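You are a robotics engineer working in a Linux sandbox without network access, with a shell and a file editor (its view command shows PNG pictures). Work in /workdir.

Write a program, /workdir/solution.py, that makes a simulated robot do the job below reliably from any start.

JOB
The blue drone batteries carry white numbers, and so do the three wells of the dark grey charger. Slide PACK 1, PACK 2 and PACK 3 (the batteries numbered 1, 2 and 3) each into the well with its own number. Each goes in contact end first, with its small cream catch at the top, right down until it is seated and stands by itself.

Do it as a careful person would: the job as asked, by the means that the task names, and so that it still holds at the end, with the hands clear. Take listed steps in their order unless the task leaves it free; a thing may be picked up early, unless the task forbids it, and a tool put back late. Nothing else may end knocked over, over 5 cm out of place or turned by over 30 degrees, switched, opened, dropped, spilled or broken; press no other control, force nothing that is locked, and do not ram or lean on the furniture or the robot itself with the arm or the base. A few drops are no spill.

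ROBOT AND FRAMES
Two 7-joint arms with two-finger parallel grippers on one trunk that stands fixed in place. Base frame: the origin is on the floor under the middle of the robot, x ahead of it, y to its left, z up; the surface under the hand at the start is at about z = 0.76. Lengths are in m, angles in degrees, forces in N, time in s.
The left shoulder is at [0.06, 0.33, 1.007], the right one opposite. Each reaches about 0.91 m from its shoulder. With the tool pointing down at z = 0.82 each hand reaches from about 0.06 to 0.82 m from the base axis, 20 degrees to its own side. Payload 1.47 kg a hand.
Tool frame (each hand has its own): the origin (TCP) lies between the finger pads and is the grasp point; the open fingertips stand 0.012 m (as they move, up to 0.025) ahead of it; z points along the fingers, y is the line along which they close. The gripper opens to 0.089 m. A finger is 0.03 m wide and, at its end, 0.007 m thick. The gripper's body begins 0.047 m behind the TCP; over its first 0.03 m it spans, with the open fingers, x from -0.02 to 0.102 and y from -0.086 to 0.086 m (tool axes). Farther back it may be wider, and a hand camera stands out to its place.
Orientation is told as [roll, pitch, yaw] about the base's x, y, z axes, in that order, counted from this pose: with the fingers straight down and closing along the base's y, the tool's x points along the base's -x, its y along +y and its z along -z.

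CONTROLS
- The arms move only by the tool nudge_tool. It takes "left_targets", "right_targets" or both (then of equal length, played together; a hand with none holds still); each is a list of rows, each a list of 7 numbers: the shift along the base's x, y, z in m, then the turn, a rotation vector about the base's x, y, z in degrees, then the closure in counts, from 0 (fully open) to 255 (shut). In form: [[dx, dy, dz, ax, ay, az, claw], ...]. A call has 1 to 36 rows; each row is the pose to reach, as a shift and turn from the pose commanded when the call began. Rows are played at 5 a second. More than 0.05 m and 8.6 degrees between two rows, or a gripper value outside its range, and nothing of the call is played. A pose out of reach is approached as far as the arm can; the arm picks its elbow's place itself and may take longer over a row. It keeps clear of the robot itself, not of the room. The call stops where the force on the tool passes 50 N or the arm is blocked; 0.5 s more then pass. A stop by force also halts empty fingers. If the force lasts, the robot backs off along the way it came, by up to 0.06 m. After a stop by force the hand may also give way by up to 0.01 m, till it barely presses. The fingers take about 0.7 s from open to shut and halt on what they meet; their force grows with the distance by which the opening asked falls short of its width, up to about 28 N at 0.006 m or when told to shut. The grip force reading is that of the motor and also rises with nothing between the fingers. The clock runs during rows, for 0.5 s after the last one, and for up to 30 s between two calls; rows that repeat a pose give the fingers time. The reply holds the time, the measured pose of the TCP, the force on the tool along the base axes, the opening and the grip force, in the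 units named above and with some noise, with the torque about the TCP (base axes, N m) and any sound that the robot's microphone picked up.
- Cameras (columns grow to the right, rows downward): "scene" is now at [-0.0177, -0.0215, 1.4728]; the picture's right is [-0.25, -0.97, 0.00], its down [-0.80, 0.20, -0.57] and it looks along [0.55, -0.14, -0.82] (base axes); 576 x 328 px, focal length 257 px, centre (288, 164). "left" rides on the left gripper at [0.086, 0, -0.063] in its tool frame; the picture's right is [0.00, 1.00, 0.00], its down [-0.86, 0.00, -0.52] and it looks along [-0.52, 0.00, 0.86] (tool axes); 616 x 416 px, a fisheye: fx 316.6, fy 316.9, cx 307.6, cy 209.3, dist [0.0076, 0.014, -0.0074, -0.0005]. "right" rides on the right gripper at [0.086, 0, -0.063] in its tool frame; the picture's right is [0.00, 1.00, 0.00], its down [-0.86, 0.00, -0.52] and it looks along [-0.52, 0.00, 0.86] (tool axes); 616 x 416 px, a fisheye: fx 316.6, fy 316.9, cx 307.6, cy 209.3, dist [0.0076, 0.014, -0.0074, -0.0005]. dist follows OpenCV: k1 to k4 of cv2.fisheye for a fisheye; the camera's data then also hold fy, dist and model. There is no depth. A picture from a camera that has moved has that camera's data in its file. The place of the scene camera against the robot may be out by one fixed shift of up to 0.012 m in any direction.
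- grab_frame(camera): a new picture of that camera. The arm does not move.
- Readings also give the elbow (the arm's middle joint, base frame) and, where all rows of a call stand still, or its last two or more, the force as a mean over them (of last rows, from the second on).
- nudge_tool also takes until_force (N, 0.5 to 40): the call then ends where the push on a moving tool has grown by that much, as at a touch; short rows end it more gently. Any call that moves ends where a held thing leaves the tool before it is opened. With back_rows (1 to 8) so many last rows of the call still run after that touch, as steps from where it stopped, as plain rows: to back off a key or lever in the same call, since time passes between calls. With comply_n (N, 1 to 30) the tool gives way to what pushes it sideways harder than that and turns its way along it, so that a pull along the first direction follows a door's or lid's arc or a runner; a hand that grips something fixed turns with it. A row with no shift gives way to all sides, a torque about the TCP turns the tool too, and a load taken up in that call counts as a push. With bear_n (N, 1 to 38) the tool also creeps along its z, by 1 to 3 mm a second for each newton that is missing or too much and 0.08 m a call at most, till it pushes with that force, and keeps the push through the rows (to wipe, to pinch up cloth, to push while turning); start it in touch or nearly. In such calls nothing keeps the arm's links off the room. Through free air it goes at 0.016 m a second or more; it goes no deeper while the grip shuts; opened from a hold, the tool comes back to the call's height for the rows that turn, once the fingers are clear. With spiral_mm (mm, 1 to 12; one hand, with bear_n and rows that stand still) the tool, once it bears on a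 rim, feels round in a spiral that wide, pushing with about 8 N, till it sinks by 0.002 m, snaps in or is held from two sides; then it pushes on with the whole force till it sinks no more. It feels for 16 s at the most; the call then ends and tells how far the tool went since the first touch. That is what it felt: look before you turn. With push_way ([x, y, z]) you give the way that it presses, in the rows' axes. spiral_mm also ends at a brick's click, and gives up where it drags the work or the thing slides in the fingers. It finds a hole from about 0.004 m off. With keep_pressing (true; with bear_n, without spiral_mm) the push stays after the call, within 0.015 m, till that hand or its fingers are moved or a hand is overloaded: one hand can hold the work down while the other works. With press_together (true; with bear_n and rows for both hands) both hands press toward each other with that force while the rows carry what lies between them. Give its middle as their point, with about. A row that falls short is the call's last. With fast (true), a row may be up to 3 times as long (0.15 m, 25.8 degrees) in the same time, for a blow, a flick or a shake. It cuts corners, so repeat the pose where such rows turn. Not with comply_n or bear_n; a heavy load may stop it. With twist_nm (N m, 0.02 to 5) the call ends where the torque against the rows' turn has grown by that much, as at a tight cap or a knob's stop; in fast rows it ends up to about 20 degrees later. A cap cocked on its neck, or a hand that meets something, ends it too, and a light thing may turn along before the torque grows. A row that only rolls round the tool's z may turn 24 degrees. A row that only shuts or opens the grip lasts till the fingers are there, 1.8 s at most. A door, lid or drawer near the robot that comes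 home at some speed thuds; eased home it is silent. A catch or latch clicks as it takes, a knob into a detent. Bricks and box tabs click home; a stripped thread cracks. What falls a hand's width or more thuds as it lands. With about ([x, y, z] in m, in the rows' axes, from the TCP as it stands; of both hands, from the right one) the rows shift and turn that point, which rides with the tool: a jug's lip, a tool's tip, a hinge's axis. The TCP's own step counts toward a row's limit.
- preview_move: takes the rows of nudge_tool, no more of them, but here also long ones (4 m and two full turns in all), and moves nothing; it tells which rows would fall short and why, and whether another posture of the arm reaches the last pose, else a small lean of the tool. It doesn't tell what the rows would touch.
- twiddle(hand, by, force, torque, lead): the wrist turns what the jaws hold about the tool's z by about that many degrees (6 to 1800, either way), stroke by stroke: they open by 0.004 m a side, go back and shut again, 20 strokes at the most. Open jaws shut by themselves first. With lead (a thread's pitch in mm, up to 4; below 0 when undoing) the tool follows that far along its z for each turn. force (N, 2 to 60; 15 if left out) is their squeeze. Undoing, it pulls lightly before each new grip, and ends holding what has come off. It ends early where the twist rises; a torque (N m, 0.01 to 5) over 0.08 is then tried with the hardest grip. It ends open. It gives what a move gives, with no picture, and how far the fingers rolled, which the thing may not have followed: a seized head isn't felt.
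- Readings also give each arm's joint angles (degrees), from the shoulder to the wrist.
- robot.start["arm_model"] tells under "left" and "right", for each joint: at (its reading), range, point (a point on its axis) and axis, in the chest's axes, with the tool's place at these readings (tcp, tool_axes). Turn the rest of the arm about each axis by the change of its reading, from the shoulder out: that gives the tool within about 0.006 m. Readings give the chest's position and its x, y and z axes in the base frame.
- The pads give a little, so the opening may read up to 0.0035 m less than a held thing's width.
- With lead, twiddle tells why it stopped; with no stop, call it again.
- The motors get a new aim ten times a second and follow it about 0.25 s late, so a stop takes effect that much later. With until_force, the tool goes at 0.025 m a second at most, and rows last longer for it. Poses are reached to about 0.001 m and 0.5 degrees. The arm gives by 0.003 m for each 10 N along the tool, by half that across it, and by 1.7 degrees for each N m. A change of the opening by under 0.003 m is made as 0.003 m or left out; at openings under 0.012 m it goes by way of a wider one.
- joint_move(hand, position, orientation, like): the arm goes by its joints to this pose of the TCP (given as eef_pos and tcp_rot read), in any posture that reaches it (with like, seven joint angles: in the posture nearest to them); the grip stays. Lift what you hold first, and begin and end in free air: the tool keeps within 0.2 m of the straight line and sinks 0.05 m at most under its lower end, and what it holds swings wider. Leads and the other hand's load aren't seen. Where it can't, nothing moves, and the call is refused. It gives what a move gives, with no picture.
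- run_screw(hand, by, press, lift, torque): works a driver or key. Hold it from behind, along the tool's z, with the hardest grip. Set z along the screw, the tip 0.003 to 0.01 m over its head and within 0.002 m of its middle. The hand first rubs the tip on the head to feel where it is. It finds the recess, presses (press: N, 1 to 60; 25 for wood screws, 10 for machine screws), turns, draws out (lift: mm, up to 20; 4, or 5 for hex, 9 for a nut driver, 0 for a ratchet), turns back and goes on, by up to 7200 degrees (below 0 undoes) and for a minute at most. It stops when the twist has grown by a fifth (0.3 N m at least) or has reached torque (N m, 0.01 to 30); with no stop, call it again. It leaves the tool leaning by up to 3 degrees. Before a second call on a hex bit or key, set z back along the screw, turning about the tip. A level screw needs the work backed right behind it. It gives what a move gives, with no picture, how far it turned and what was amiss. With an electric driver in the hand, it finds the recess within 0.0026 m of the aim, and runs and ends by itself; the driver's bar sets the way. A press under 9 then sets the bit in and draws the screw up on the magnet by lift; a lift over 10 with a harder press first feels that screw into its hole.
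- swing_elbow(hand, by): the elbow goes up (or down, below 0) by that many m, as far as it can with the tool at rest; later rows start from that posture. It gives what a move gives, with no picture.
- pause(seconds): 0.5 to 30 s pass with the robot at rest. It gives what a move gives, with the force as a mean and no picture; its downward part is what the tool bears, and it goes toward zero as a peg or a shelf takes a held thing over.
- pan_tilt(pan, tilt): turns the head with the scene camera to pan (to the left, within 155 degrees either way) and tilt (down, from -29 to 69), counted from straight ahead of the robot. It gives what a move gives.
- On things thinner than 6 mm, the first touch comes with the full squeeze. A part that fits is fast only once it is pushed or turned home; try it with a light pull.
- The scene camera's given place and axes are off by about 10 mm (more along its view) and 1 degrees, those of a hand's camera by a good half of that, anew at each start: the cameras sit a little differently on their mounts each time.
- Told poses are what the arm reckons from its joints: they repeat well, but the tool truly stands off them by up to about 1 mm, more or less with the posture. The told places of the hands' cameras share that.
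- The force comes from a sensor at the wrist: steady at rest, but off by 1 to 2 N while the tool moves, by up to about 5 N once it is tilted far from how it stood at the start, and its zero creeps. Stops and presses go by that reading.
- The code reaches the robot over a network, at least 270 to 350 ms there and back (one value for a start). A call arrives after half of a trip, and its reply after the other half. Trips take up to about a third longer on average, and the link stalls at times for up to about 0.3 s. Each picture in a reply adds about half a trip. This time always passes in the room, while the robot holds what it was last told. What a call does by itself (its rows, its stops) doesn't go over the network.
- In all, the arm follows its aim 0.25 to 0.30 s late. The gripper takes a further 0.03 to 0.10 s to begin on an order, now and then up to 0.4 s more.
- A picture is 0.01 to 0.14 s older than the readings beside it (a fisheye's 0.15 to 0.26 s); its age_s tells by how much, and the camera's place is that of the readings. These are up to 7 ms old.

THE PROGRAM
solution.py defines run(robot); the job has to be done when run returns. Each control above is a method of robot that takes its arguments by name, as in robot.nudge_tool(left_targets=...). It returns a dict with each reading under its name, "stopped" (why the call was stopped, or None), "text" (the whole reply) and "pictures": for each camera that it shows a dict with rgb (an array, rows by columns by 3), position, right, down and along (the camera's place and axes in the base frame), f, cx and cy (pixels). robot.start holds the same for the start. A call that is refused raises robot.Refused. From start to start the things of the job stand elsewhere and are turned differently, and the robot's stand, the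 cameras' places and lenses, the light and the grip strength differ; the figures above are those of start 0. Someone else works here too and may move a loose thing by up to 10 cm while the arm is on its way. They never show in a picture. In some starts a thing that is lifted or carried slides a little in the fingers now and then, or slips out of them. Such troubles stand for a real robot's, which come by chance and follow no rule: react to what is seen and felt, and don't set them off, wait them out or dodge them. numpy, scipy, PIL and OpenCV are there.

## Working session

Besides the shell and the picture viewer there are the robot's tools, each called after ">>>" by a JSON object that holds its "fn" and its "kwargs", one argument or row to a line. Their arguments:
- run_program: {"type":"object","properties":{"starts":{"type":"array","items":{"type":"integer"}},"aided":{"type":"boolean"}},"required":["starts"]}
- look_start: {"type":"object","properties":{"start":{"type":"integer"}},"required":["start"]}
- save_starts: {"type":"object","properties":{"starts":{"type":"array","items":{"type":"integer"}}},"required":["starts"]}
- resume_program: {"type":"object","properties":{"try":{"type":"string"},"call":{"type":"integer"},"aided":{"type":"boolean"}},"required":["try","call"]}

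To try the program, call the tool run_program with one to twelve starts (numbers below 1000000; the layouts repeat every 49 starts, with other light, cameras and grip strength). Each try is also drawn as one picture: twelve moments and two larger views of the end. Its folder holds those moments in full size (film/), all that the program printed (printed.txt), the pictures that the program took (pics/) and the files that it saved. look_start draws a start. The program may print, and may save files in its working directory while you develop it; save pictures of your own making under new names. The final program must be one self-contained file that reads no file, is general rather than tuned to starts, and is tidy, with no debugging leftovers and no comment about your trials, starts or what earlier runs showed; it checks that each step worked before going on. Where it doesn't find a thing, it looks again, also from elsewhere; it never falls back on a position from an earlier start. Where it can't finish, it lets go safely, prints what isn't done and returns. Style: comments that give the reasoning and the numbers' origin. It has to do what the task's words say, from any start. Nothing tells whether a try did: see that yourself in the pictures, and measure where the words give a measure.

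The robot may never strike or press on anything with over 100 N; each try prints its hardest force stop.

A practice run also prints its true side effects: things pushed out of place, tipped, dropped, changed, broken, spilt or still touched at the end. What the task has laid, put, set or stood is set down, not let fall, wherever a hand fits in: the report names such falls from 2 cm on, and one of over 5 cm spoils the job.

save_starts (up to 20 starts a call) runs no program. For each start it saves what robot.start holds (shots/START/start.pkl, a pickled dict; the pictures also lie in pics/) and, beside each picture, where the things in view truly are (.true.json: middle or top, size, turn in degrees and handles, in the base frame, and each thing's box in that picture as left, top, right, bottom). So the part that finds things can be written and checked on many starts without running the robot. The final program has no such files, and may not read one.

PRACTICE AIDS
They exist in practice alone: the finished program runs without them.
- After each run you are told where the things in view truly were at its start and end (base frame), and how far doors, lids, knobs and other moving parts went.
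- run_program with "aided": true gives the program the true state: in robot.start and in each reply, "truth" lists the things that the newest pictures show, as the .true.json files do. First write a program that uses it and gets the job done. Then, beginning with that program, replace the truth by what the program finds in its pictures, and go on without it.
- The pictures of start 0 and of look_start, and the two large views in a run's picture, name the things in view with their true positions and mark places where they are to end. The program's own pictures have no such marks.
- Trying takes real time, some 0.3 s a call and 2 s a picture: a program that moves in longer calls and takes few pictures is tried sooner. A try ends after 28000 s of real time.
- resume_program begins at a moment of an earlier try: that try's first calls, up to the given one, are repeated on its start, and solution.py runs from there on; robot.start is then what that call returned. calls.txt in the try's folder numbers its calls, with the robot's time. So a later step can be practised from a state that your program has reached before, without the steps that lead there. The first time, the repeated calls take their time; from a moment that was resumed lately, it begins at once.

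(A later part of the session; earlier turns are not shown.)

```bash
cd /workdir; cat parts/p5*; cat parts/p8*
```

```text
# ---------------------------------------------------------------- drawings to compare with

FINE = 0.0005  # cell of the drawings of faces and digits
# Middle lines of the digits, in hundredths of their height. The 4 is there to be told apart.
STROKES = {
    1: [[(-27, 22), (0, 41), (3, 41), (3, -41)], [(-27, -42), (29, -42)]],
    2: [[(-23, 22), (-17, 37), (0, 43), (17, 38), (22, 20), (12, 2), (-15, -20), (-26, -42), (28, -42)]],
    3: [[(-24, 26), (-15, 39), (0, 43), (17, 38), (22, 22), (14, 6), (-5, 1), (16, -4), (25, -20),
         (18, -38), (0, -44), (-18, -39), (-26, -25)]],
    4: [[(16, -43), (16, 42), (10, 42), (-30, -22), (33, -22)]],
}


def paint(half, cell, ground, boxes):
    """A raster about the origin, filled with boxes (x0, x1, y0, y1, value)."""
    x, y = np.meshgrid(*(cell * np.arange(-round(h / cell), round(h / cell) + 1) for h in half))
    image = np.full(x.shape, ground, np.float32)
    for x0, x1, y0, y1, value in boxes:
        image[(x >= x0) & (x <= x1) & (y >= y0) & (y <= y1)] = value
    return image


def digit_drawing(number, height):
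    canvas = np.zeros((121, 101), np.uint8)
    cv2.polylines(canvas, [np.array(s, np.int32) + (50, 60) for s in STROKES[number]], False, 255, 17)
    scale = height / 100 / FINE
    return cv2.resize(canvas.astype(np.float32), None, fx=scale, fy=scale, interpolation=cv2.INTER_AREA)


def digit_edges(number, T, height):
    """Both edges of the strokes of a white digit printed at T, a point every millimetre."""
    edges = []
    for line in STROKES[number]:
        points = place(T, np.c_[line, np.zeros(len(line))] * height / 100)
        for (a, b), side in itertools.product(zip(points, points[1:]), (1, -1)):
            normal = side * unit(np.cross(b - a, Z))
            edges.append(stretch(*(np.array([a, b]) + 0.085 * height * normal), normal, int(norm(b - a) / 0.001)))
    return np.concatenate(edges)


def likeness(views, T, drawing):
    """Correlation of a drawing, laid in the x-y plane of T, with the views that face it. It
    may shift by 0.0015 m; nearer views count more. Zero if no view shows it."""
    raster = plane(T, *((np.arange(n + 6) - (n + 5) / 2) * FINE for n in drawing.shape[::-1]))
    total = weights = 0.0
    for view in views:
        to_eye = view.T[:3, 3] - T[:3, 3]
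        facing = abs(unit(to_eye) @ T[:3, 2])
        patch, seen = view.sample(view.grey, raster)
        if facing > 0.3 and seen.mean() > 0.95:
            pixel = norm(to_eye) / view.focal[0] / np.sqrt(facing)
            blurred = cv2.GaussianBlur(drawing, (0, 0), 0.7 * pixel / FINE)
            total += cv2.matchTemplate(patch, blurred, cv2.TM_CCOEFF_NORMED).max() / pixel ** 4
            weights += 1 / pixel ** 4
    return total / weights if weights else 0.0


def read_digit(views, T, height):
    """How like each digit the print at T is."""
    return {number: likeness(views, T, digit_drawing(number, height)) for number in STROKES}


def mosaic(views, shade, height, cell):
    """The table seen from above, true for things of one height: shade(view) from the view that
    looks most steeply at each place. Returns it and the pose of its first cell."""
    origin = pose([*Space.FIRST[:2], height])
    raster = plane(origin, *(np.arange(0, n * Space.CELL, cell) for n in Space.SHAPE[:2]))
    image, nearest = np.full(raster.shape[:2], np.nan, np.float32), np.full(raster.shape[:2], 1.5)
    for view in views:
        values, seen = view.sample(shade(view), raster)
        slant = norm(raster[..., :2] - view.T[:2, 3], axis=2) / (view.T[2, 3] - height)
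        better = seen & (slant < nearest)
        image[better], nearest[better] = values[better], slant[better]
    return np.nan_to_num(image, nan=np.nanmedian(image)), origin


def best_places(image, origin, cell, drawing, headings, method, count):
    """The poses where a square drawing fits a mosaic best, more than 0.03 m apart."""
    half = len(drawing) // 2
    turned = (ndimage.rotate(drawing, -deg(a), reshape=False, order=1, mode="nearest") for a in headings)
    padded = np.pad(image, half, mode="edge")
    scores = np.array([cv2.matchTemplate(padded, d, method) for d in turned])
    best, found = scores.max(0), []
    for _ in range(count):
        row, column = np.unravel_index(best.argmax(), best.shape)
        found.append(origin @ pose([column * cell, row * cell, 0], turn(2, headings[scores[:, row, column].argmax()])))
        cv2.circle(best, (int(column), int(row)), round(0.03 / cell), float(best.min()), -1)
    return found


# ---------------------------------------------------------------- batteries

# A battery's frame: x towards the catch end, z out of the face with the number and the catch;
# the face opposite carries a label. All sizes of battery and charger are measured on the parts.
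PACK = np.array([0.037, 0.0175, 0.0095])  # half its length, width and thickness
# Its corners: an eight-sided section, which narrows by 0.0026 m a side towards the catch end.
HULL = np.concatenate([grid([x], [inset - y, y - inset], [inset - z, z - inset])
                       for x, inset in ((-0.037, 0), (0.0334, 0), (0.037, 0.0026))
                       for y, z in ((0.0175, 0.0058 + 0.6 * inset), (0.0138 + 0.6 * inset, 0.0095))])
DIGIT_AT, DIGIT_HEIGHT = pose([-0.0306, 0, PACK[2]]), 0.0086
LABEL, BARCODE = (-0.0286, 0.0282, -0.013, 0.013), (0.0087, 0.0253, -0.0012, 0.01)
CATCH, RECESS = (0.0284, 0.0361, -0.0038, 0.0038), (0.0262, 0.035, -0.005, 0.005)
END_PLATE, CONTACTS = (-0.0067, 0.0045, -0.0135, 0.0135), (-0.0066, -0.0009, -0.009, 0.009)  # z, then y
LABEL_FACE = paint((0.034, 0.015), FINE, 0.45, [(*LABEL, 0.15), (-0.028, 0.024, -0.011, -0.007, 0.4), (*BARCODE, 0.85)])
CATCH_AT = pose([0.0305, 0, PACK[2]])
CATCH_FACE = paint((0.0062, 0.009), FINE, 0, np.array([(*RECESS, -120), (*CATCH, 200)]) - [0.0305, 0.0305, 0, 0, 0])


def corners(T):
    return place(T, grid(*[(-1, 1)] * 3) * (PACK + 0.001))


def pack_marks(T, view, number):
    """The edges of those prints and plates of a battery that face the view."""
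    eye = (inv(T) @ view.T)[:3, 3]
    marks = [np.zeros((0, 9))]
    if unit(eye - PACK * Z)[2] > 0.2:
        marks.append(digit_edges(number, DIGIT_AT, DIGIT_HEIGHT))
        if eye[0] > 0:  # the catch slopes away from the contact end; its recess has three sides
            marks += [rectangle(*CATCH, PACK[2] - 0.0004, 1), rectangle(*RECESS, PACK[2], -1)[:36]]
    if unit(eye + PACK * Z)[2] < -0.2:
        marks += [rectangle(*LABEL, -PACK[2], -1), rectangle(*BARCODE, -PACK[2], 1)]
    for end, plate in ((1, END_PLATE), (-1, CONTACTS)):
        if end * unit(eye - end * PACK * X)[0] > 0.2:
            marks.append(rectangle(*plate, end * PACK[0], end)[:, [2, 1, 0, 5, 4, 3, 8, 7, 6]])
    return np.concatenate(marks)


def pack_outline(T, view):
    """The edges of a battery's silhouette as the view sees it, a point every 0.0025 m."""
    eye, edges = (inv(T) @ view.T)[:3, 3], []
    rays = HULL - eye
    seen = rays @ axes(-eye, np.eye(3)[abs(eye).argmin()])
    ring = cv2.convexHull((seen[:, :2] / seen[:, 2:]).astype(np.float32), returnPoints=False)[:, 0]
    for a, b in zip(ring, np.roll(ring, -1)):
        normal = np.cross(unit(rays[a]), rays[b])  # as long as the edge looks
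        edges.append(stretch(HULL[a], HULL[b], unit(normal) * np.sign(normal @ eye), int(norm(normal) / 0.0025)))
    return np.concatenate(edges)


def pack_sights(T, view, number):
    return [(view, view.grey, pack_marks(T, view, number)), (view, -view.redness, pack_outline(T, view))]


def pack_contrast(view, poses, number, width=1.5, every=1):
    """How well a battery shows at each of some like poses: about 0.8 where it really is."""
    logs, sights = (np.log(view.grey + 10), 2 * blueness(view)), pack_sights(poses[len(poses) // 2], view, number)
    return edge_contrast(view, [(log, edges[::every]) for log, (_, _, edges) in zip(logs, sights)], poses, width)


def fit_lying(views, T, reach):
    """Refine the place and heading of a battery on the table from its blue outline."""
    up = abs(T[2, :3]) > 0.9
    sights = [(v, -v.redness, pack_outline(T, v)) for v in views]
    return fit_edges(sights, T, np.r_[np.where(up, 0, 0.01), np.where(up, 0.2, 0)], reach)


def blueness(view):
    """Log of blue over red, counted from the picture's median so that a colour cast drops out.
    Batteries lie 0.4 to 0.7 above the table; bluer things must not outdo them."""
    ratio = np.log((view.rgb[..., 2] + np.float32(20)) / (view.rgb[..., 0] + np.float32(20)))
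    ratio -= np.median(ratio[view.free > 0])
    return np.minimum(ratio, 0.8)


def nearest_views(views, T, count):
    showing = [v for v in views if v.sample(v.grey, place(T, grid([-0.035, 0.035], [-0.015, 0.015], [0]))[None])[1].all()]
    return sorted(showing, key=lambda v: distance(v.T, T))[:count]


class Pack:
    """A battery lying on the table at T, and how well the views bear that out."""

    def __init__(self, T, views=(), number=None):
        self.T, self.number = T, number
        self.eyes = []  # from where it has been looked at in vain
        front, back = ([v for v in views if side * (inv(T) @ v.T)[2, 3] > PACK[2]] for side in (1, -1))
        self.digits = read_digit(front, T @ DIGIT_AT, DIGIT_HEIGHT)
        # Digit or catch may be hidden under something, so the better of the two counts double.
        marks = sorted([max(self.digits.values()), likeness(front, T @ CATCH_AT, CATCH_FACE)])
        self.score = max((marks[0] + 2 * marks[1]) / 3, likeness(back, T @ pose(-PACK * Z), LABEL_FACE))

    def lead(self, number):
        """By how much the number is likelier than any other."""
        return self.digits[number] - max(v for k, v in self.digits.items() if k != number)


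def find_packs(views, rolls=(0,)):
    """All batteries in the views. rolls: how they may lie, in quarter turns from number up."""
    cell = 0.002
    image, origin = mosaic(views, lambda v: blueness(v).clip(0, 0.45), TABLE + 1.7 * PACK[2], cell)
    inside = paint((0.05, 0.05), cell, 0, [(-0.034, 0.034, -0.015, 0.015, 1)])
    around = paint((0.05, 0.05), cell, 0, [(-0.046, 0.046, -0.027, 0.027, 1), (-0.039, 0.039, -0.02, 0.02, 0)])
    drawing = inside / inside.sum() - 0.7 * around / around.sum()
    found = []
    for spot in best_places(image, origin, cell, drawing, rad(np.arange(0, 180, 7.5)), cv2.TM_CCORR, 6 + len(views)):
        close = nearest_views(views, spot, 3)
        for roll in rolls if close else ():
            T = pose([*spot[:2, 3], TABLE + PACK[2 - roll % 2]], spot[:3, :3] @ turn(0, roll * np.pi / 2))
            T, share = fit_lying(close, T, 0.006 * close[0].focal[0] / distance(close[0].T, T))
            body = place(T, grid(*[np.linspace(-0.8, 0.8, 5)] * 3) * PACK)[None]
            blue = np.mean([v.sample(blueness(v), body)[0] > 0.25 for v in close])
            if share > 0.45 and blue > (0.6 if roll == 0 else 0.25):  # the label covers much of the blue
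                ways = [Pack(way, close) for way in (T, pose(T[:3, 3], turn(2, np.pi) @ T[:3, :3]))]
                found += [pack for pack in ways if pack.score > 0.5 and pack.score + share > 1.22]
    found.sort(key=lambda pack: -pack.score)
    return [p for k, p in enumerate(found) if all(distance(p.T, o.T) > 0.03 for o in found[:k])]


def fit_held(view, expected, grip, number, sideways=(0,)):
    """The pose of a battery in a grip (None if it is not seen there), and whether it has slid.

    Between the pads it can only slide and swing in their plane; sideways allows for a view
    from the other arm. A view tells little about depth, so the pose at which it was gripped
    stands, but for a small correction, unless another one fits clearly better."""
    closing, pads = closing_axis(grip), pose((grip @ pose(0.012 * Z))[:3, 3])
    loose, slides = np.arange(3) != closing, np.arange(-0.012, 0.0121, 0.0015)

    def refine(T, shift, swing):
        spread = np.r_[np.where(loose, shift, 0.002), rad(np.where(loose, 0.7, swing))]
        T = fit_edges(pack_sights(T, view, number), T, spread, 4)[0]
        return pack_contrast(view, T[None], number)[0], T

    score, best = unmoved = refine(expected, 0.001, 0.7)
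    moves = grid(slides, slides, rad(np.arange(-15, 16, 2.5)), sideways)
    change = np.zeros((len(moves), 6))
    change[:, [*np.flatnonzero(loose), 3 + closing, closing]] = moves
    for swing in rad([0, 28, -28, 56, -56]):
        poses = expected @ pads @ pose(R=turn(closing, swing)) @ step(change) @ inv(pads)
        coarse = pack_contrast(view, poses, number, 2.5, 3)
        tops = ndimage.maximum_filter(coarse.reshape(len(slides), len(slides), -1, len(sideways)), 3)
        peaks = np.flatnonzero(coarse == tops.ravel())
        for k in peaks[np.argsort(-coarse[peaks])[:4]]:
            found, T = refine(poses[k], 0.003, 3)
            found -= 0.1 + 0.1 * abs(swing)
            if found > score:
                score, best = found, T
        if score > 0.55:
            break
    return best if score > 0.3 else None, best is not unmoved[1]


# ---------------------------------------------------------------- charger

# The charger's frame: the mouth of its middle well; x along the wells, the display at -y.
RIM, WELL_DEPTH, PITCH = TABLE + 0.038, 0.028, 0.052
WELLS = [(x - 0.0188, x + 0.0188, -0.0107, 0.0107) for x in (-PITCH, 0, PITCH)]
DISPLAY, DISPLAY_DROP = (-0.076, -0.004, -0.063, -0.041), 0.016
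WELL_DIGIT_AT, WELL_DIGIT_HEIGHT = pose(-0.017 * Y), 0.0065
# Middles and half sizes, from any well, of its block, the deck with the buttons and two neighbours.
CHARGER_BOXES = np.array([((0, 0, -0.016), (0.14, 0.025, 0.02)), ((0, -0.05, -0.024), (0.14, 0.035, 0.016)),
                          ((-PITCH, 0, 0.009), PACK[[1, 2, 0]]), ((PITCH, 0, 0.009), PACK[[1, 2, 0]])])
CHARGER_EDGES = np.concatenate([rectangle(*well, 0, -1) for well in WELLS] + [rectangle(*DISPLAY, -DISPLAY_DROP, -1)])


def seat(x):
    """A battery's pose when seated in the well at x, in the charger's frame. Its number faces
    the display: only so do its contacts, which sit off centre, meet the pins."""
    return pose([x, 0, PACK[0] - WELL_DEPTH], axes(-Y, Z))


def fit_charger(views, T, filled, reach, wells=None):
    """Refine the pose of the charger, in which the wells at the places `filled` hold batteries.
    Its height and tilt may give as much as the camera's pose may be out."""
    digits = [digit_edges(number, pose(x * X) @ WELL_DIGIT_AT, WELL_DIGIT_HEIGHT) for number, x in (wells or {}).items()]
    edges = np.concatenate([CHARGER_EDGES] + digits)
    sights = [(v.without([corners(T @ seat(x)) for x in filled]), v.grey, edges) for v in views]
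    return fit_edges(sights, T, [0.01, 0.01, 0.001, rad(0.2), rad(0.2), 0.1], reach)


def level(T):
    return pose([*T[:2, 3], RIM], axes(Z, T[:3, 0]))


def stands_in(views, T, number):
    """Whether the part above the rim shows a battery at T, to within 0.004 m."""
    sights = []
    for view in views:
        for _, image, edges in pack_sights(T, view, number):
            sights.append((view, image, edges[edges[:, 0] > WELL_DEPTH - PACK[0] + 0.002]))
    found, share = fit_edges(sights, T, [0.002] * 3 + [rad(1.5)] * 3, 6)
    return share > 0.45 and abs(found[2, 3] - T[2, 3]) < 0.004


def find_charger(views, filled):
    """The charger's pose, or None."""
    cell = 0.003
    image, origin = mosaic(views, lambda v: np.log(v.grey + 10), RIM, cell)
    # Log brightness of table, case, display and empty wells, drawn about the middle of the case.
    empty = [(*well, -1) for well in WELLS if not any(well[0] < x < well[1] for x in filled)]
    boxes = np.array([(-0.084, 0.084, -0.083, 0.023, 0), (*DISPLAY, -0.3)] + empty)
    drawing, found = paint((0.102, 0.102), cell, 0.9, boxes + [0, 0, 0.03, 0.03, 0]), []
    for middle in best_places(image, origin, cell, drawing, rad(np.arange(0, 360, 5)), cv2.TM_CCOEFF_NORMED, 8):
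        spot = middle @ pose(0.03 * Y)
        close = nearest_views(views, spot, 3)
        if close:
            found.append(fit_charger(close, spot, filled, 0.006 * close[0].focal[0] / distance(close[0].T, spot)))
    T, share = max(found, key=lambda fit: fit[1], default=(None, 0))
    return T if share > 0.6 else None


def read_wells(views, T):
    """Where along the charger the well of each number is, or None if that cannot be read."""
    places = (-PITCH, 0, PITCH)
    digits = [read_digit(views, T @ pose(x * X) @ WELL_DIGIT_AT, WELL_DIGIT_HEIGHT) for x in places]
    ranked = sorted(((sum(d[n] for d, n in zip(digits, order)), order)
                     for order in itertools.permutations((1, 2, 3))), reverse=True)
    (best, order), (second, _) = ranked[:2]
    return dict(zip(order, places)) if best > 1.8 and best - second > 0.1 else None


# ---------------------------------------------------------------- grips

PAD = 0.015  # half a finger's width
LEAST_CONTACT = 45  # mm2: a strip 0.0015 m high across the pad, or a corner of 0.01 m
LEAST_GAP = -0.002  # the relief overstates things by about that much
HOVER, LOW_HOVER = 0.06, 0.006  # a battery's lower end over the rim: above its neighbours, and just clear
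APPROACH = 0.06  # length of the straight move into a grip and out of it
TAKER_PLAY = 0.01  # between battery and pads as the second hand slides on


def ground_under(T):
    """The frame on the table under a lying battery, and the battery's half sizes in it."""
    ground = pose([*T[:2, 3], TABLE], axes(Z, T[:3, 0]))
    return ground, abs(ground[:3, :3].T @ T[:3, :3]) @ PACK


def contact(grips, closing):
    """The mm2 of the worse pad that lie on the flat of the battery's side, for a grip or a stack."""
    width = 2 * PACK[closing]
    pads = grid(np.arange(-0.014, PAD, 0.002), [-width / 2, width / 2], fingertip(width) - np.arange(0.001, 0.03, 0.002))
    on = np.delete(abs(place(grips, pads)) < PACK - 0.003, closing, -1).all(-1)
    return 4.0 * np.minimum(on[..., pads[:, 1] < 0].sum(-1), on[..., pads[:, 1] > 0].sum(-1))


def clasp(grips):
    """Where on the closing line the two pads first meet the battery, for a grip or a stack."""
    x, y = np.linspace(-PACK[:2], PACK[:2], 38).T
    walls = np.r_[grid(x, y[[0, -1]], [-0.004, 0, 0.004]), grid(x[[0, -1]], y[::2], [-0.004, 0, 0.004])]
    points = place(inv(grips), walls)
    between_pads = (abs(points[..., 0]) < PAD) & (points[..., 2] < fingertip(2 * PACK[1]))
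    return np.stack([np.where(between_pads, side * points[..., 1], 0).max(-1) * side for side in (-1, 1)])


def askew(grip):
    """Whether the pads meet the battery's sides at an angle. That is good enough to move it."""
    return abs(grip[:3, 1]).max() < np.cos(rad(6))


def from_above(T, lengthwise, skew, lean, pitch, flip, along, floor):
    """Grips on a battery lying at T: across or lengthwise, turned off that by skew, leaning
    sideways and pitched, with the fingertips' middle at `along` and their lowest corner
    `floor` above the table."""
    ground, half = ground_under(T)
    width = 2 * half[1 - lengthwise]
    tips = np.c_[along, 0 * along, floor + PAD * abs(np.sin(pitch)) + width / 2 * abs(np.sin(lean))]
    tools = backed(pose(tips, turn(0, lean) @ turn(1, pitch) @ turn(2, flip) @ DOWN), fingertip(width))
    grips = inv(T) @ ground @ pose(R=turn(2, np.pi / 2 * lengthwise + skew)) @ tools
    return grips @ pose(np.outer(clasp(grips).mean(0), Y)) if skew else grips


def open_grips(T):
    """A few good grips on a battery that lies clear of everything, listed as by table_grips."""
    pitch, along, flip = np.array([(*way, flip) for way in ((0, -0.016), (rad(52), 0.024)) for flip in (0, np.pi)]).T
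    return [(0, k, grip, span(grip) + 0.014) for k, grip in enumerate(from_above(T, 0, 0, 0, pitch, flip, along, 0.0035))]


def table_grips(T, relief):
    """The grips that fit into the relief round a battery lying at T, best first, as (cost, kind,
    grip, opening). Grips of a kind are alike. A cost of 1 is as bad as 1 mm too little room."""
    found = []
    ways = grid(rad(np.arange(-60, 61, 7.5)), [0, np.pi], np.arange(-0.036, 0.037, 0.004), [0.0035, 0.006, 0.0085, 0.011])
    off_middle = abs(ways[:, 2] + PAD * np.sin(ways[:, 0]))  # of the pads' lowest corner
    # Leaning and skewing gain reach. At 10 degrees both pads still meet the flat of the long
    # sides. Skewed jaws hold only near the battery's middle, and lengthwise only short of its
    # diagonal, which lies at 25 degrees.
    styles = [(0, skew, lean) for skew, lean in rad(grid(np.arange(-45, 46, 15), [0, -10, 10]))]
    for lengthwise, skew, lean in styles + [(1, skew, 0) for skew in rad([0, -11, 11, -22, 22])]:
        chosen = (skew == 0) | ((off_middle < (0.007 if lengthwise else 0.023)) & (ways[:, 3] < 0.004))
        pitch, flip, along, floor = ways[chosen].T
        grips = from_above(T, lengthwise, skew, lean, pitch, flip, along, floor)
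        tools = inv(ground_under(T)[0]) @ T @ grips
        area, body = contact(grips, closing_axis(grips[0])), carry(tools, BODY)
        good = np.flatnonzero((area >= 1.25 * LEAST_CONTACT) & ((body[..., 2] - body[..., 3]).min(1) > 0.012))
        width = np.ptp(clasp(grips[good]), axis=0).max(initial=0) if skew else span(grips[0])
        base = (500 / np.minimum(area.clip(1), 250) - 2 + 0.3 * abs(pitch) + 10 * abs(along) + 0.5 * lengthwise
                + 6 * abs(lean) + abs(skew) * (10 + 300 * off_middle[chosen]))
        gap = np.full(len(good), np.inf)
        for play, price in ((0.0025, 1.2), (0.004, 0.4), (0.007, 0)):  # as they shut, fingers pass the narrower ones
            opening = min(width + 2 * play, WIDEST)
            spheres = carry(tools[good], hand_spheres(opening, fine=True))
            for share in (0, 0.5, 1) if relief.way_out.any() else (0,):
                gap = np.minimum(gap, relief.gap(spheres + np.r_[share * relief.way_out, 0]).min(1))
            cost = base[good] + price + 1000 * np.maximum(0, 0.003 - gap) + 100 * np.maximum(0, 0.008 - gap)
            found += [(c, (lengthwise, skew, lean, pitch[k], flip[k], round(along[k] / 0.0081)), grips[k], opening)
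                      for c, k, room in zip(cost, good, gap) if room > LEAST_GAP]
    return sorted(found, key=lambda entry: entry[0])


def fit_to_insert(grip, slack=0.0):
    """Whether a hand with this grip clears the charger and the batteries beside the well, and
    its camera sees both the battery's face and the rim from high enough to measure them.
    slack allows for the error of a measured grip; the spheres overstate the hand by as much."""
    eye = (grip @ MOUNT)[:3, 3]
    if closing_axis(grip) != 1 or askew(grip) or eye[0] < -5 * slack or abs(unit(eye + PACK * X)[2]) < 0.4 - 25 * slack:
        return False
    spheres = carry(seat(0) @ grip, hand_spheres(span(grip) + 0.007, fine=True))
    gaps = (norm(np.maximum(0, abs(spheres[:, :3] - middle) - half), axis=1) - spheres[:, 3] for middle, half in CHARGER_BOXES)
    return min(gap.min() for gap in gaps) > 0.001 - slack


def awkwardness(grip):
    """The cost of inserting with a grip. Best is a deep grip with the tool in line with the
    battery, and the camera on the side of the label, whose print is the easiest to measure."""
    return 1.3 * np.arccos(min(-grip[0, 2], 1)) + 0.7 * ((grip @ MOUNT)[2, 3] > 0) + 150 * max(0, grip[0, 3] - 0.037)


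def side_grip(x, pitch, flip):
    """A grip on the narrow sides with the fingertips 0.014 m past the point x of the long axis."""
    return backed(pose(x * X, turn(1, pitch) @ turn(2, flip) @ DOWN), fingertip(2 * PACK[1]) - 0.014)


# For inserting, the pads' middle line runs 0.011 m below the top of the catch end; or 0.003 m,
# to leave room for a hand that holds the middle. For laying down, the fingertips stop 0.005 m
# short of the lower face of the contact half.
END_GRIPS = ([side_grip(0.026, pitch, flip) for pitch, flip in grid(rad(np.arange(45, 136, 15)), (0, np.pi))]
             + [side_grip(0.034, np.pi / 2, flip) for flip in (0, np.pi)])
FLAT_GRIPS = [backed(side_grip(-0.024, pitch, flip), 0.0095) for pitch, flip in grid((0, np.pi), (0, np.pi))]


def fit_to_pass(given, taken):
    """Whether one hand can slide into the grip `taken` while the other has the grip `given`."""
    if askew(given):
        return False
    giver = carry(given, hand_spheres(span(given) + 0.005, fine=True))
    way = taken @ pose(np.outer([0, -0.02, -0.04], Z))
    taker = carry(way, hand_spheres(span(taken) + 2 * TAKER_PLAY, fine=True)).reshape(3, -1, 4)
    shut = carry(taken, hand_spheres(span(taken), fine=True))
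    return (min(apart(taker, giver).min(), apart(shut, giver)) > 0.005
            and min(apart(taker[:, :len(BODY)], giver).min(), apart(taker, giver[:len(BODY)]).min()) > 0.012)


def resting(grip):
    """How a battery can be set down from a grip: flat if the hand then clears the table, else
    on its side, else on its contact end."""
    ways = [pose([0, 0, abs(R[2]) @ PACK], R) for R in [*turn(0, rad([0, 180, 90, 270])), seat(0)[:3, :3]]]
    for T in ways:
        hand = carry(T @ grip, hand_spheres(span(grip), fine=True))
        lowest = hand[:, 2] - hand[:, 3]
        if lowest[:len(BODY)].min() > 0.008 and lowest.min() > -0.005:
            break
    return raised(T, TABLE)
```

```bash
cd /workdir; cat parts/p7*
```

```text
# ---------------------------------------------------------------- moving

MARGIN = 0.02  # kept from the map on free moves: its cells are 0.01 m, and its depths as coarse
ROOMY = LOW + rad([8, 8, 8, 38, 8, 8, 8]), HIGH - rad(8)  # joint ranges for routes; the elbow stays bent
ROOM = (-0.3, -0.7), (0.85, 0.7)  # routes stay over this patch of floor: the survey shows little beyond it


def camera_pose(eye, heading, tilt):
    """A camera that looks down, raised by tilt towards the heading at the top of its picture."""
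    return pose(eye, turn(2, heading) @ turn(1, -tilt) @ axes(-Z, -Y))


def joint_line(a, b):
    """Postures from a to b, so close together that no part moves more than 0.025 m."""
    return np.linspace(a, b, 3 + int(abs(b - a) @ LEVER / 0.025))


class Router:
    """Finds postures from an arm's own to a goal between which its joints can turn freely."""

    def __init__(self, rig, arm, goal):
        other = rig.other(arm)
        self.rig, self.arm, self.random = rig, arm, rig.random
        self.shape, self.others = arm.shape(), other.spheres(other.q, other.shape())
        self.nodes, self.legs = np.array([arm.q, goal]), {}
        self.end_room, self.end_spheres = rig.room(arm, self.nodes, self.shape, self.others)
        ends = self.end_spheres[..., :2].reshape(-1, 2)
        self.bounds = np.minimum(ROOM[0], ends.min(0) - 0.05), np.maximum(ROOM[1], ends.max(0) + 0.05)

    def free(self, q):
        """Which postures keep the margin. Where an end of the route is tight, that margin grows
        only with the way from there."""
        room, spheres = self.rig.room(self.arm, q, self.shape, self.others)
        away = norm(spheres[:, None, :, :3] - self.end_spheres[..., :3], axis=-1)
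        inside = ((spheres[..., :2] > self.bounds[0]) & (spheres[..., :2] < self.bounds[1])).all(2)
        return (inside & (room >= np.minimum(MARGIN, (self.end_room - 0.004 + 0.15 * away).min(1)))).all(1)

    def cost(self, a, b):
        """What a leg costs. A battery is carried low and, where it can be, over bare table."""
        q, space, risk = joint_line(a, b), self.rig.space, 0
        if not self.free(q).all():
            return np.inf
        if self.arm.grip is not None:
            at = (self.arm.tool(q) @ inv(self.arm.grip))[:, :3, 3]
            risk = np.mean(5 * (at[:, 2] - TABLE) + 30 * np.maximum(0, 0.05 - space.bare(at))
                           + 10 * ~space.on_table[space.cells(at)[0][:2]])
        return travel(a, b) * (1 + risk) + 0.3

    def scatter(self, wildness):
        """Add postures near the straight way, and some with the tool right above its ends."""
        arm, (first, last) = self.arm, self.nodes[:2]
        share = self.random.uniform(-0.2, 1.2, (50, 1)).clip(0, 1)
        spread = wildness * np.sqrt(np.sin(np.pi * share).clip(0))
        q = first + share * (last - first) + spread * self.random.normal(size=(50, 7)) * (1 - LEVER)
        ends = arm.tool(self.nodes[:2])[:, :3, 3]
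        spot = ends[0] + share * (ends[1] - ends[0]) + 0.2 * spread * self.random.normal(size=(50, 3))
        spot[:, 2] += self.random.uniform(0, 0.15 + 0.3 * wildness, 50)
        q = arm.follow(q, pose(spot, arm.tool(q)[:, :3, :3]))[0]
        q = q[((q > ROOMY[0]) & (q < ROOMY[1])).all(1)]
        self.nodes = np.r_[self.nodes, q[self.free(q)]]

    def grow(self):
        """Grow a tree of free legs from each end until they meet (RRT-Connect), and keep only
        the branches that do."""
        def extend(tree, target, longest):
            branch = tree[travel(np.array([branch[-1] for branch in tree]), target).argmin()]
            share = min(1, longest / max(travel(branch[-1], target), 1e-6))
            q = joint_line(branch[-1], branch[-1] + share * (target - branch[-1]))
            count = np.logical_and.accumulate(self.free(q)).sum()
            if count > 2:
                tree.append(branch + [q[-1] if count == len(q) else q[count - 2]])
            return count > 2, count == len(q)

        trees = [[self.nodes[0]]], [[self.nodes[1]]]
        for k in range(1500):
            one, other = trees[k % 2], trees[1 - k % 2]
            if extend(one, self.random.uniform(*ROOMY), 0.7)[0] and extend(other, one[-1][-1], np.inf)[1]:
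                self.nodes = np.array([*self.nodes[:2], *one[-1][1:], *other[-1][1:-1]])
                self.legs = {}
                return

    def search(self, checks):
        """A lazy road map: only the legs of the cheapest way so far are checked."""
        costs = travel(self.nodes[:, None], self.nodes) * (1 if self.arm.grip is None else 2) + 0.3
        for _ in range(checks):
            for (i, j), cost in self.legs.items():
                costs[i, j] = costs[j, i] = cost
            lengths, before = dijkstra(costs, indices=1, return_predecessors=True)
            if np.isinf(lengths[0]):
                break
            path = [0]
            while path[-1] != 1:
                path.append(before[path[-1]])
            fresh = [(i, j) for i, j in zip(path, path[1:]) if (i, j) not in self.legs]
            if not fresh:
                return self.nodes[path[1:]]
            self.legs.update({(i, j): self.cost(self.nodes[i], self.nodes[j]) for i, j in fresh})
        return None

    def near_route(self):
        for wildness in (0.1, 0.3, 0.7):
            self.scatter(wildness)
            if (path := self.search(60)) is not None:
                break
        return path

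    def any_route(self):
        self.grow()
        return self.search(400)


class Rig:
    """The robot's calls, and moves that go round what the map holds."""

    def __init__(self, robot):
        self.robot, self.space = robot, Space()
        self.arms = Arm("left"), Arm("right")
        self.random = np.random.default_rng(0)
        self.note(robot.start)

    def other(self, arm):
        return self.arms[arm is self.arms[0]]

    def holder(self):
        return next((arm for arm in self.arms if arm.grip is not None), None)

    def note(self, reply):
        for arm in self.arms:
            arm.take_readings(reply)

    def call(self, control, **arguments):
        """Run a control and check that what was held still is. Returns whether it ran through."""
        reply = control(**arguments)
        self.note(reply)
        if reply["stopped"] and self.holder():
            self.note(self.robot.pause(seconds=0.5))  # emptied fingers need this long to shut
        for arm in self.arms:
            if arm.grip is not None and arm.opening < span(arm.grip) - 0.008:
                arm.grip = None
                raise Dropped(arm)
        return not reply["stopped"]

    def slide(self, arm, T, stride=0.02, **options):
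        """A straight move; its last row is repeated so that the arm is still for a picture."""
        shift, spin = offset(arm.T, T)
        count = max(1, int(np.ceil(max(norm(shift) / stride, norm(spin) / rad(5)))))
        rows = [[*map(float, np.r_[shift, deg(spin)] * k / count), arm.claw] for k in range(1, count + 1)]
        done = self.call(self.robot.nudge_tool, **{arm.hand + "_targets": rows + rows[-1:]}, **options)
        return done and distance(arm.T, T) < 0.005

    def set_opening(self, arm, opening):
        """The counts are those that the gripper's own width readings gave."""
        arm.claw = int(np.interp(opening, [0, 0.0188, 0.037, 0.0508, 0.068, 0.0888], [255, 200, 150, 110, 60, 0]))
        self.slide(arm, arm.T)

    def grasp(self, arm, grip):
        """Shut the fingers. The pads give, so a battery reads up to 0.0035 m less than it is."""
        self.set_opening(arm, 0)
        if span(grip) - 0.0045 < arm.opening < max(span(grip), np.ptp(clasp(grip))) + 0.003:
            arm.grip = grip
        return arm.grip is not None

    def release(self, arm, play=0.0035):
        arm.grip = None
        self.set_opening(arm, arm.opening + 2 * play)

    def look(self, arm):
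        picture = self.robot.grab_frame(camera=arm.hand)["pictures"][arm.hand]
        view = View(picture, arm.hand, arm.opening, arm.error)
        view.mask_fingers(arm.mount)
        view.robot = np.concatenate([a.spheres(a.q, a.shape()) for a in self.arms])
        return view

    def room(self, arm, q, shape, others):
        """For each sphere of the arm, its gap from the map, the robot and the ceiling."""
        spheres = arm.spheres(q, shape)
        # The spheres overstate the arm itself; the other arm may stand 0.01 m off its plan.
        robot = np.minimum(arm.own_gap(spheres) + 0.01, apart(spheres, others) - 0.01)
        top = CEILING - spheres[..., 2] - spheres[..., 3]
        return np.minimum(np.minimum(self.space.gap(spheres), top), robot[..., None]), spheres

    def reach(self, arm, poses, shape=BODY, near=None):
        """The postures at poses[0] from which straight moves lead through the other poses, with
        their costs, cheapest first. near: the posture that is to follow with a load, if any.
        The other arm is taken to be parked."""
        first = there = arm.postures(poses[0]) if arm.stretch(poses[0]) < 0.73 else np.zeros((0, 7))
        cost, other = np.zeros(len(first)), self.other(arm)
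        others = other.spheres(other.q if other.parking is None else other.parking, hand_spheres(WIDEST))
        for T in poses:
            if not len(first):
                break
            there, ok = arm.follow(there, T)
            room = self.room(arm, there, shape, others)[0][:, UPPER_ARM.stop - 1:]
            # Links need more room than the hand: the arm picks its elbow's place itself.
            room[:, :len(LINKS) - UPPER_ARM.stop + 1] -= 0.008
            room = room.min(1)
            cost = np.maximum(cost, strain(there) + 100 * np.maximum(0, MARGIN - room))
            ok &= room > 0.003
            first, there, cost = first[ok], there[ok], cost[ok]
        # Of equally good postures take those with the elbow up and near to the present one.
        cost += 0.3 * travel(first, arm.q) if near is None else travel(first, near)
        cost += 3 * np.maximum(0, 1.15 - arm.frames(first)[:, 3, 2, 3])
        return [(cost[k], first[k]) for k in np.argsort(cost)]

    def swing(self, arm, q, halvings=4):
        """Turn the joints to q. The robot refuses, or takes another posture, where the tool
        would bulge or sink much; half of such a move bulges a quarter as far."""
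        T, way = arm.tool(q), arm.tool(np.linspace(arm.q, q, 11))[:, :3, 3]
        bulge = norm(way - np.linspace(way[0], way[-1], 11), axis=1).max()
        if not halvings or (bulge < 0.12 and way[:, 2].min() > way[[0, -1], 2].min() - 0.03):
            try:
                angles = Rotation.from_matrix(T[:3, :3] @ DOWN).as_euler("xyz", degrees=True)
                if not self.call(self.robot.joint_move, hand=arm.hand, position=T[:3, 3].tolist(),
                                 orientation=angles.tolist(), like=deg(q).tolist()):
                    raise Blocked(f"the {arm.hand} arm met something")
                return
            except self.robot.Refused:
                if not halvings:
                    if not self.slide(arm, T):
                        raise Setback(f"the {arm.hand} arm does not get to its place") from None
                    return
        self.swing(arm, (arm.q + q) / 2, halvings - 1)
        self.swing(arm, q, halvings - 1)

    def route(self, arm, options):
        """A route to the first of some (cost, posture) that has one; tries only unlike ones."""
        routers = []
        for _, goal in options:
            if len(routers) < 3 and all(travel(goal, router.nodes[1]) > 0.5 for router in routers):
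                routers.append(Router(self, arm, goal))
        paths = (find(router) for find in (Router.near_route, Router.any_route) for router in routers)
        return next((path for path in paths if path is not None), None)

    def go(self, arm, options):
        path = self.route(arm, options)
        if path is None and options and arm.T[2, 3] < TABLE + 0.3:
            # Stray matches in the map can shut the hand in; feel the way up out of them.
            self.slide(arm, raised(arm.T, 0.08), 0.004, until_force=4)
            path = self.route(arm, options)
        if path is None:
            raise Setback(f"no free way for the {arm.hand} arm")
        for q in path:
            self.swing(arm, q)

    def park(self, arm):
        if arm.parking is not None and distance(arm.T, arm.tool(arm.parking)) > 0.02:
            self.go(arm, [(0, arm.parking)] + self.reach(arm, [arm.tool(arm.parking)], arm.shape()))

    def work_at(self, arm, options):
        """Clear the other arm away, then go."""
        self.park(self.other(arm))
        self.go(arm, options)

    def survey(self, shift):
        """Stereo pairs of the table from four stations an arm, moved by shift. From 0.5 m up a
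        picture spans 0.7 m, and the fingers pass over things as tall as 0.3 m."""
        views = []
        for arm in self.arms:
            for x, y, tilt in ((0.36, 0.12, 5), (0.68, 0.12, 12), (0.68, 0.55, 12), (0.36, 0.55, 5)):
                eye = np.array([x, y * arm.side, TABLE + 0.5]) + shift
                T = camera_pose(eye, 0, rad(tilt)) @ inv(MOUNT)
                poses = [T, pose([0.04, 0.04 * arm.side, 0]) @ T]
                options = self.reach(arm, poses, arm.shape())
                if options:
                    self.work_at(arm, options)
                    for T in poses:
                        self.slide(arm, T, 0.03)
                        views.append(self.look(arm))
            arm.parking = arm.q
        return views

    def chart(self, views):
        """Draw the map anew from a survey."""
        self.space = Space()
        # Flat things are lost in the depths' noise, but their outlines are harder than wood grain.
        self.space.plain = ndimage.maximum_filter(mosaic(views, roughness, TABLE, Space.CELL / 4)[0].T, 4)[::4, ::4] < 0.25
        for a, b in zip(views[::2], views[1::2]):
            self.space.add(Depth(a, b, 0.18), a.robot, 1.5)
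        self.space.update()

    def inspect(self, T, heights, arms, eyes=()):
        """Three close pictures of what lies at T, from as steeply above as an arm can but 15
        degrees from earlier eyes, and their depths, which also go into the map. The longest
        baseline lies across T's x. Both lists are empty if no hand can look there."""
        shifts = pose(np.array([(-0.007, -0.018, 0), (0.014, 0, 0), (-0.007, 0.018, 0)]) @ T[:3, :3].T)
        choices = sorted((20 * (height - heights[0]) + 5 * slant, height, slant, heading) for height in heights
                         for slant in rad([0, 12, 24, 36]) for heading in rad(np.arange(0, 360, 30)))
        best = None
        for (price, height, slant, heading), arm in itertools.product(choices, arms):
            eye = T[:3, 3] + height * (Z - np.tan(slant) * turn(2, heading) @ X)
            price += 10 * any(unit(eye - T[:3, 3]) @ unit(other - T[:3, 3]) > np.cos(rad(15)) for other in eyes)
            if best is None or price < best[0]:
                # Aimed 10 degrees short, so that the thing shows above the fingers.
                poses = shifts @ camera_pose(eye, heading, slant - rad(10)) @ inv(arm.mount)
                options = self.reach(arm, poses, arm.shape())
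                if options and (best is None or price + options[0][0] < best[0]):
                    best = price + options[0][0], arm, poses, options
        if best is None:
            return [], []
        _, arm, poses, options = best
        self.work_at(arm, options)
        if arm.grip is None and arm.claw:
            self.set_opening(arm, WIDEST)
        views = []
        for tool in poses:
            self.slide(arm, tool)
            view = self.look(arm)
            views.append(view if arm.grip is None else view.without([corners(view.tool @ inv(arm.grip))]))
        depths = close_depths(views, self.space)
        for depth in depths:
            self.space.add(depth, views[0].robot, 1)
        self.space.update()
        return views, depths
```

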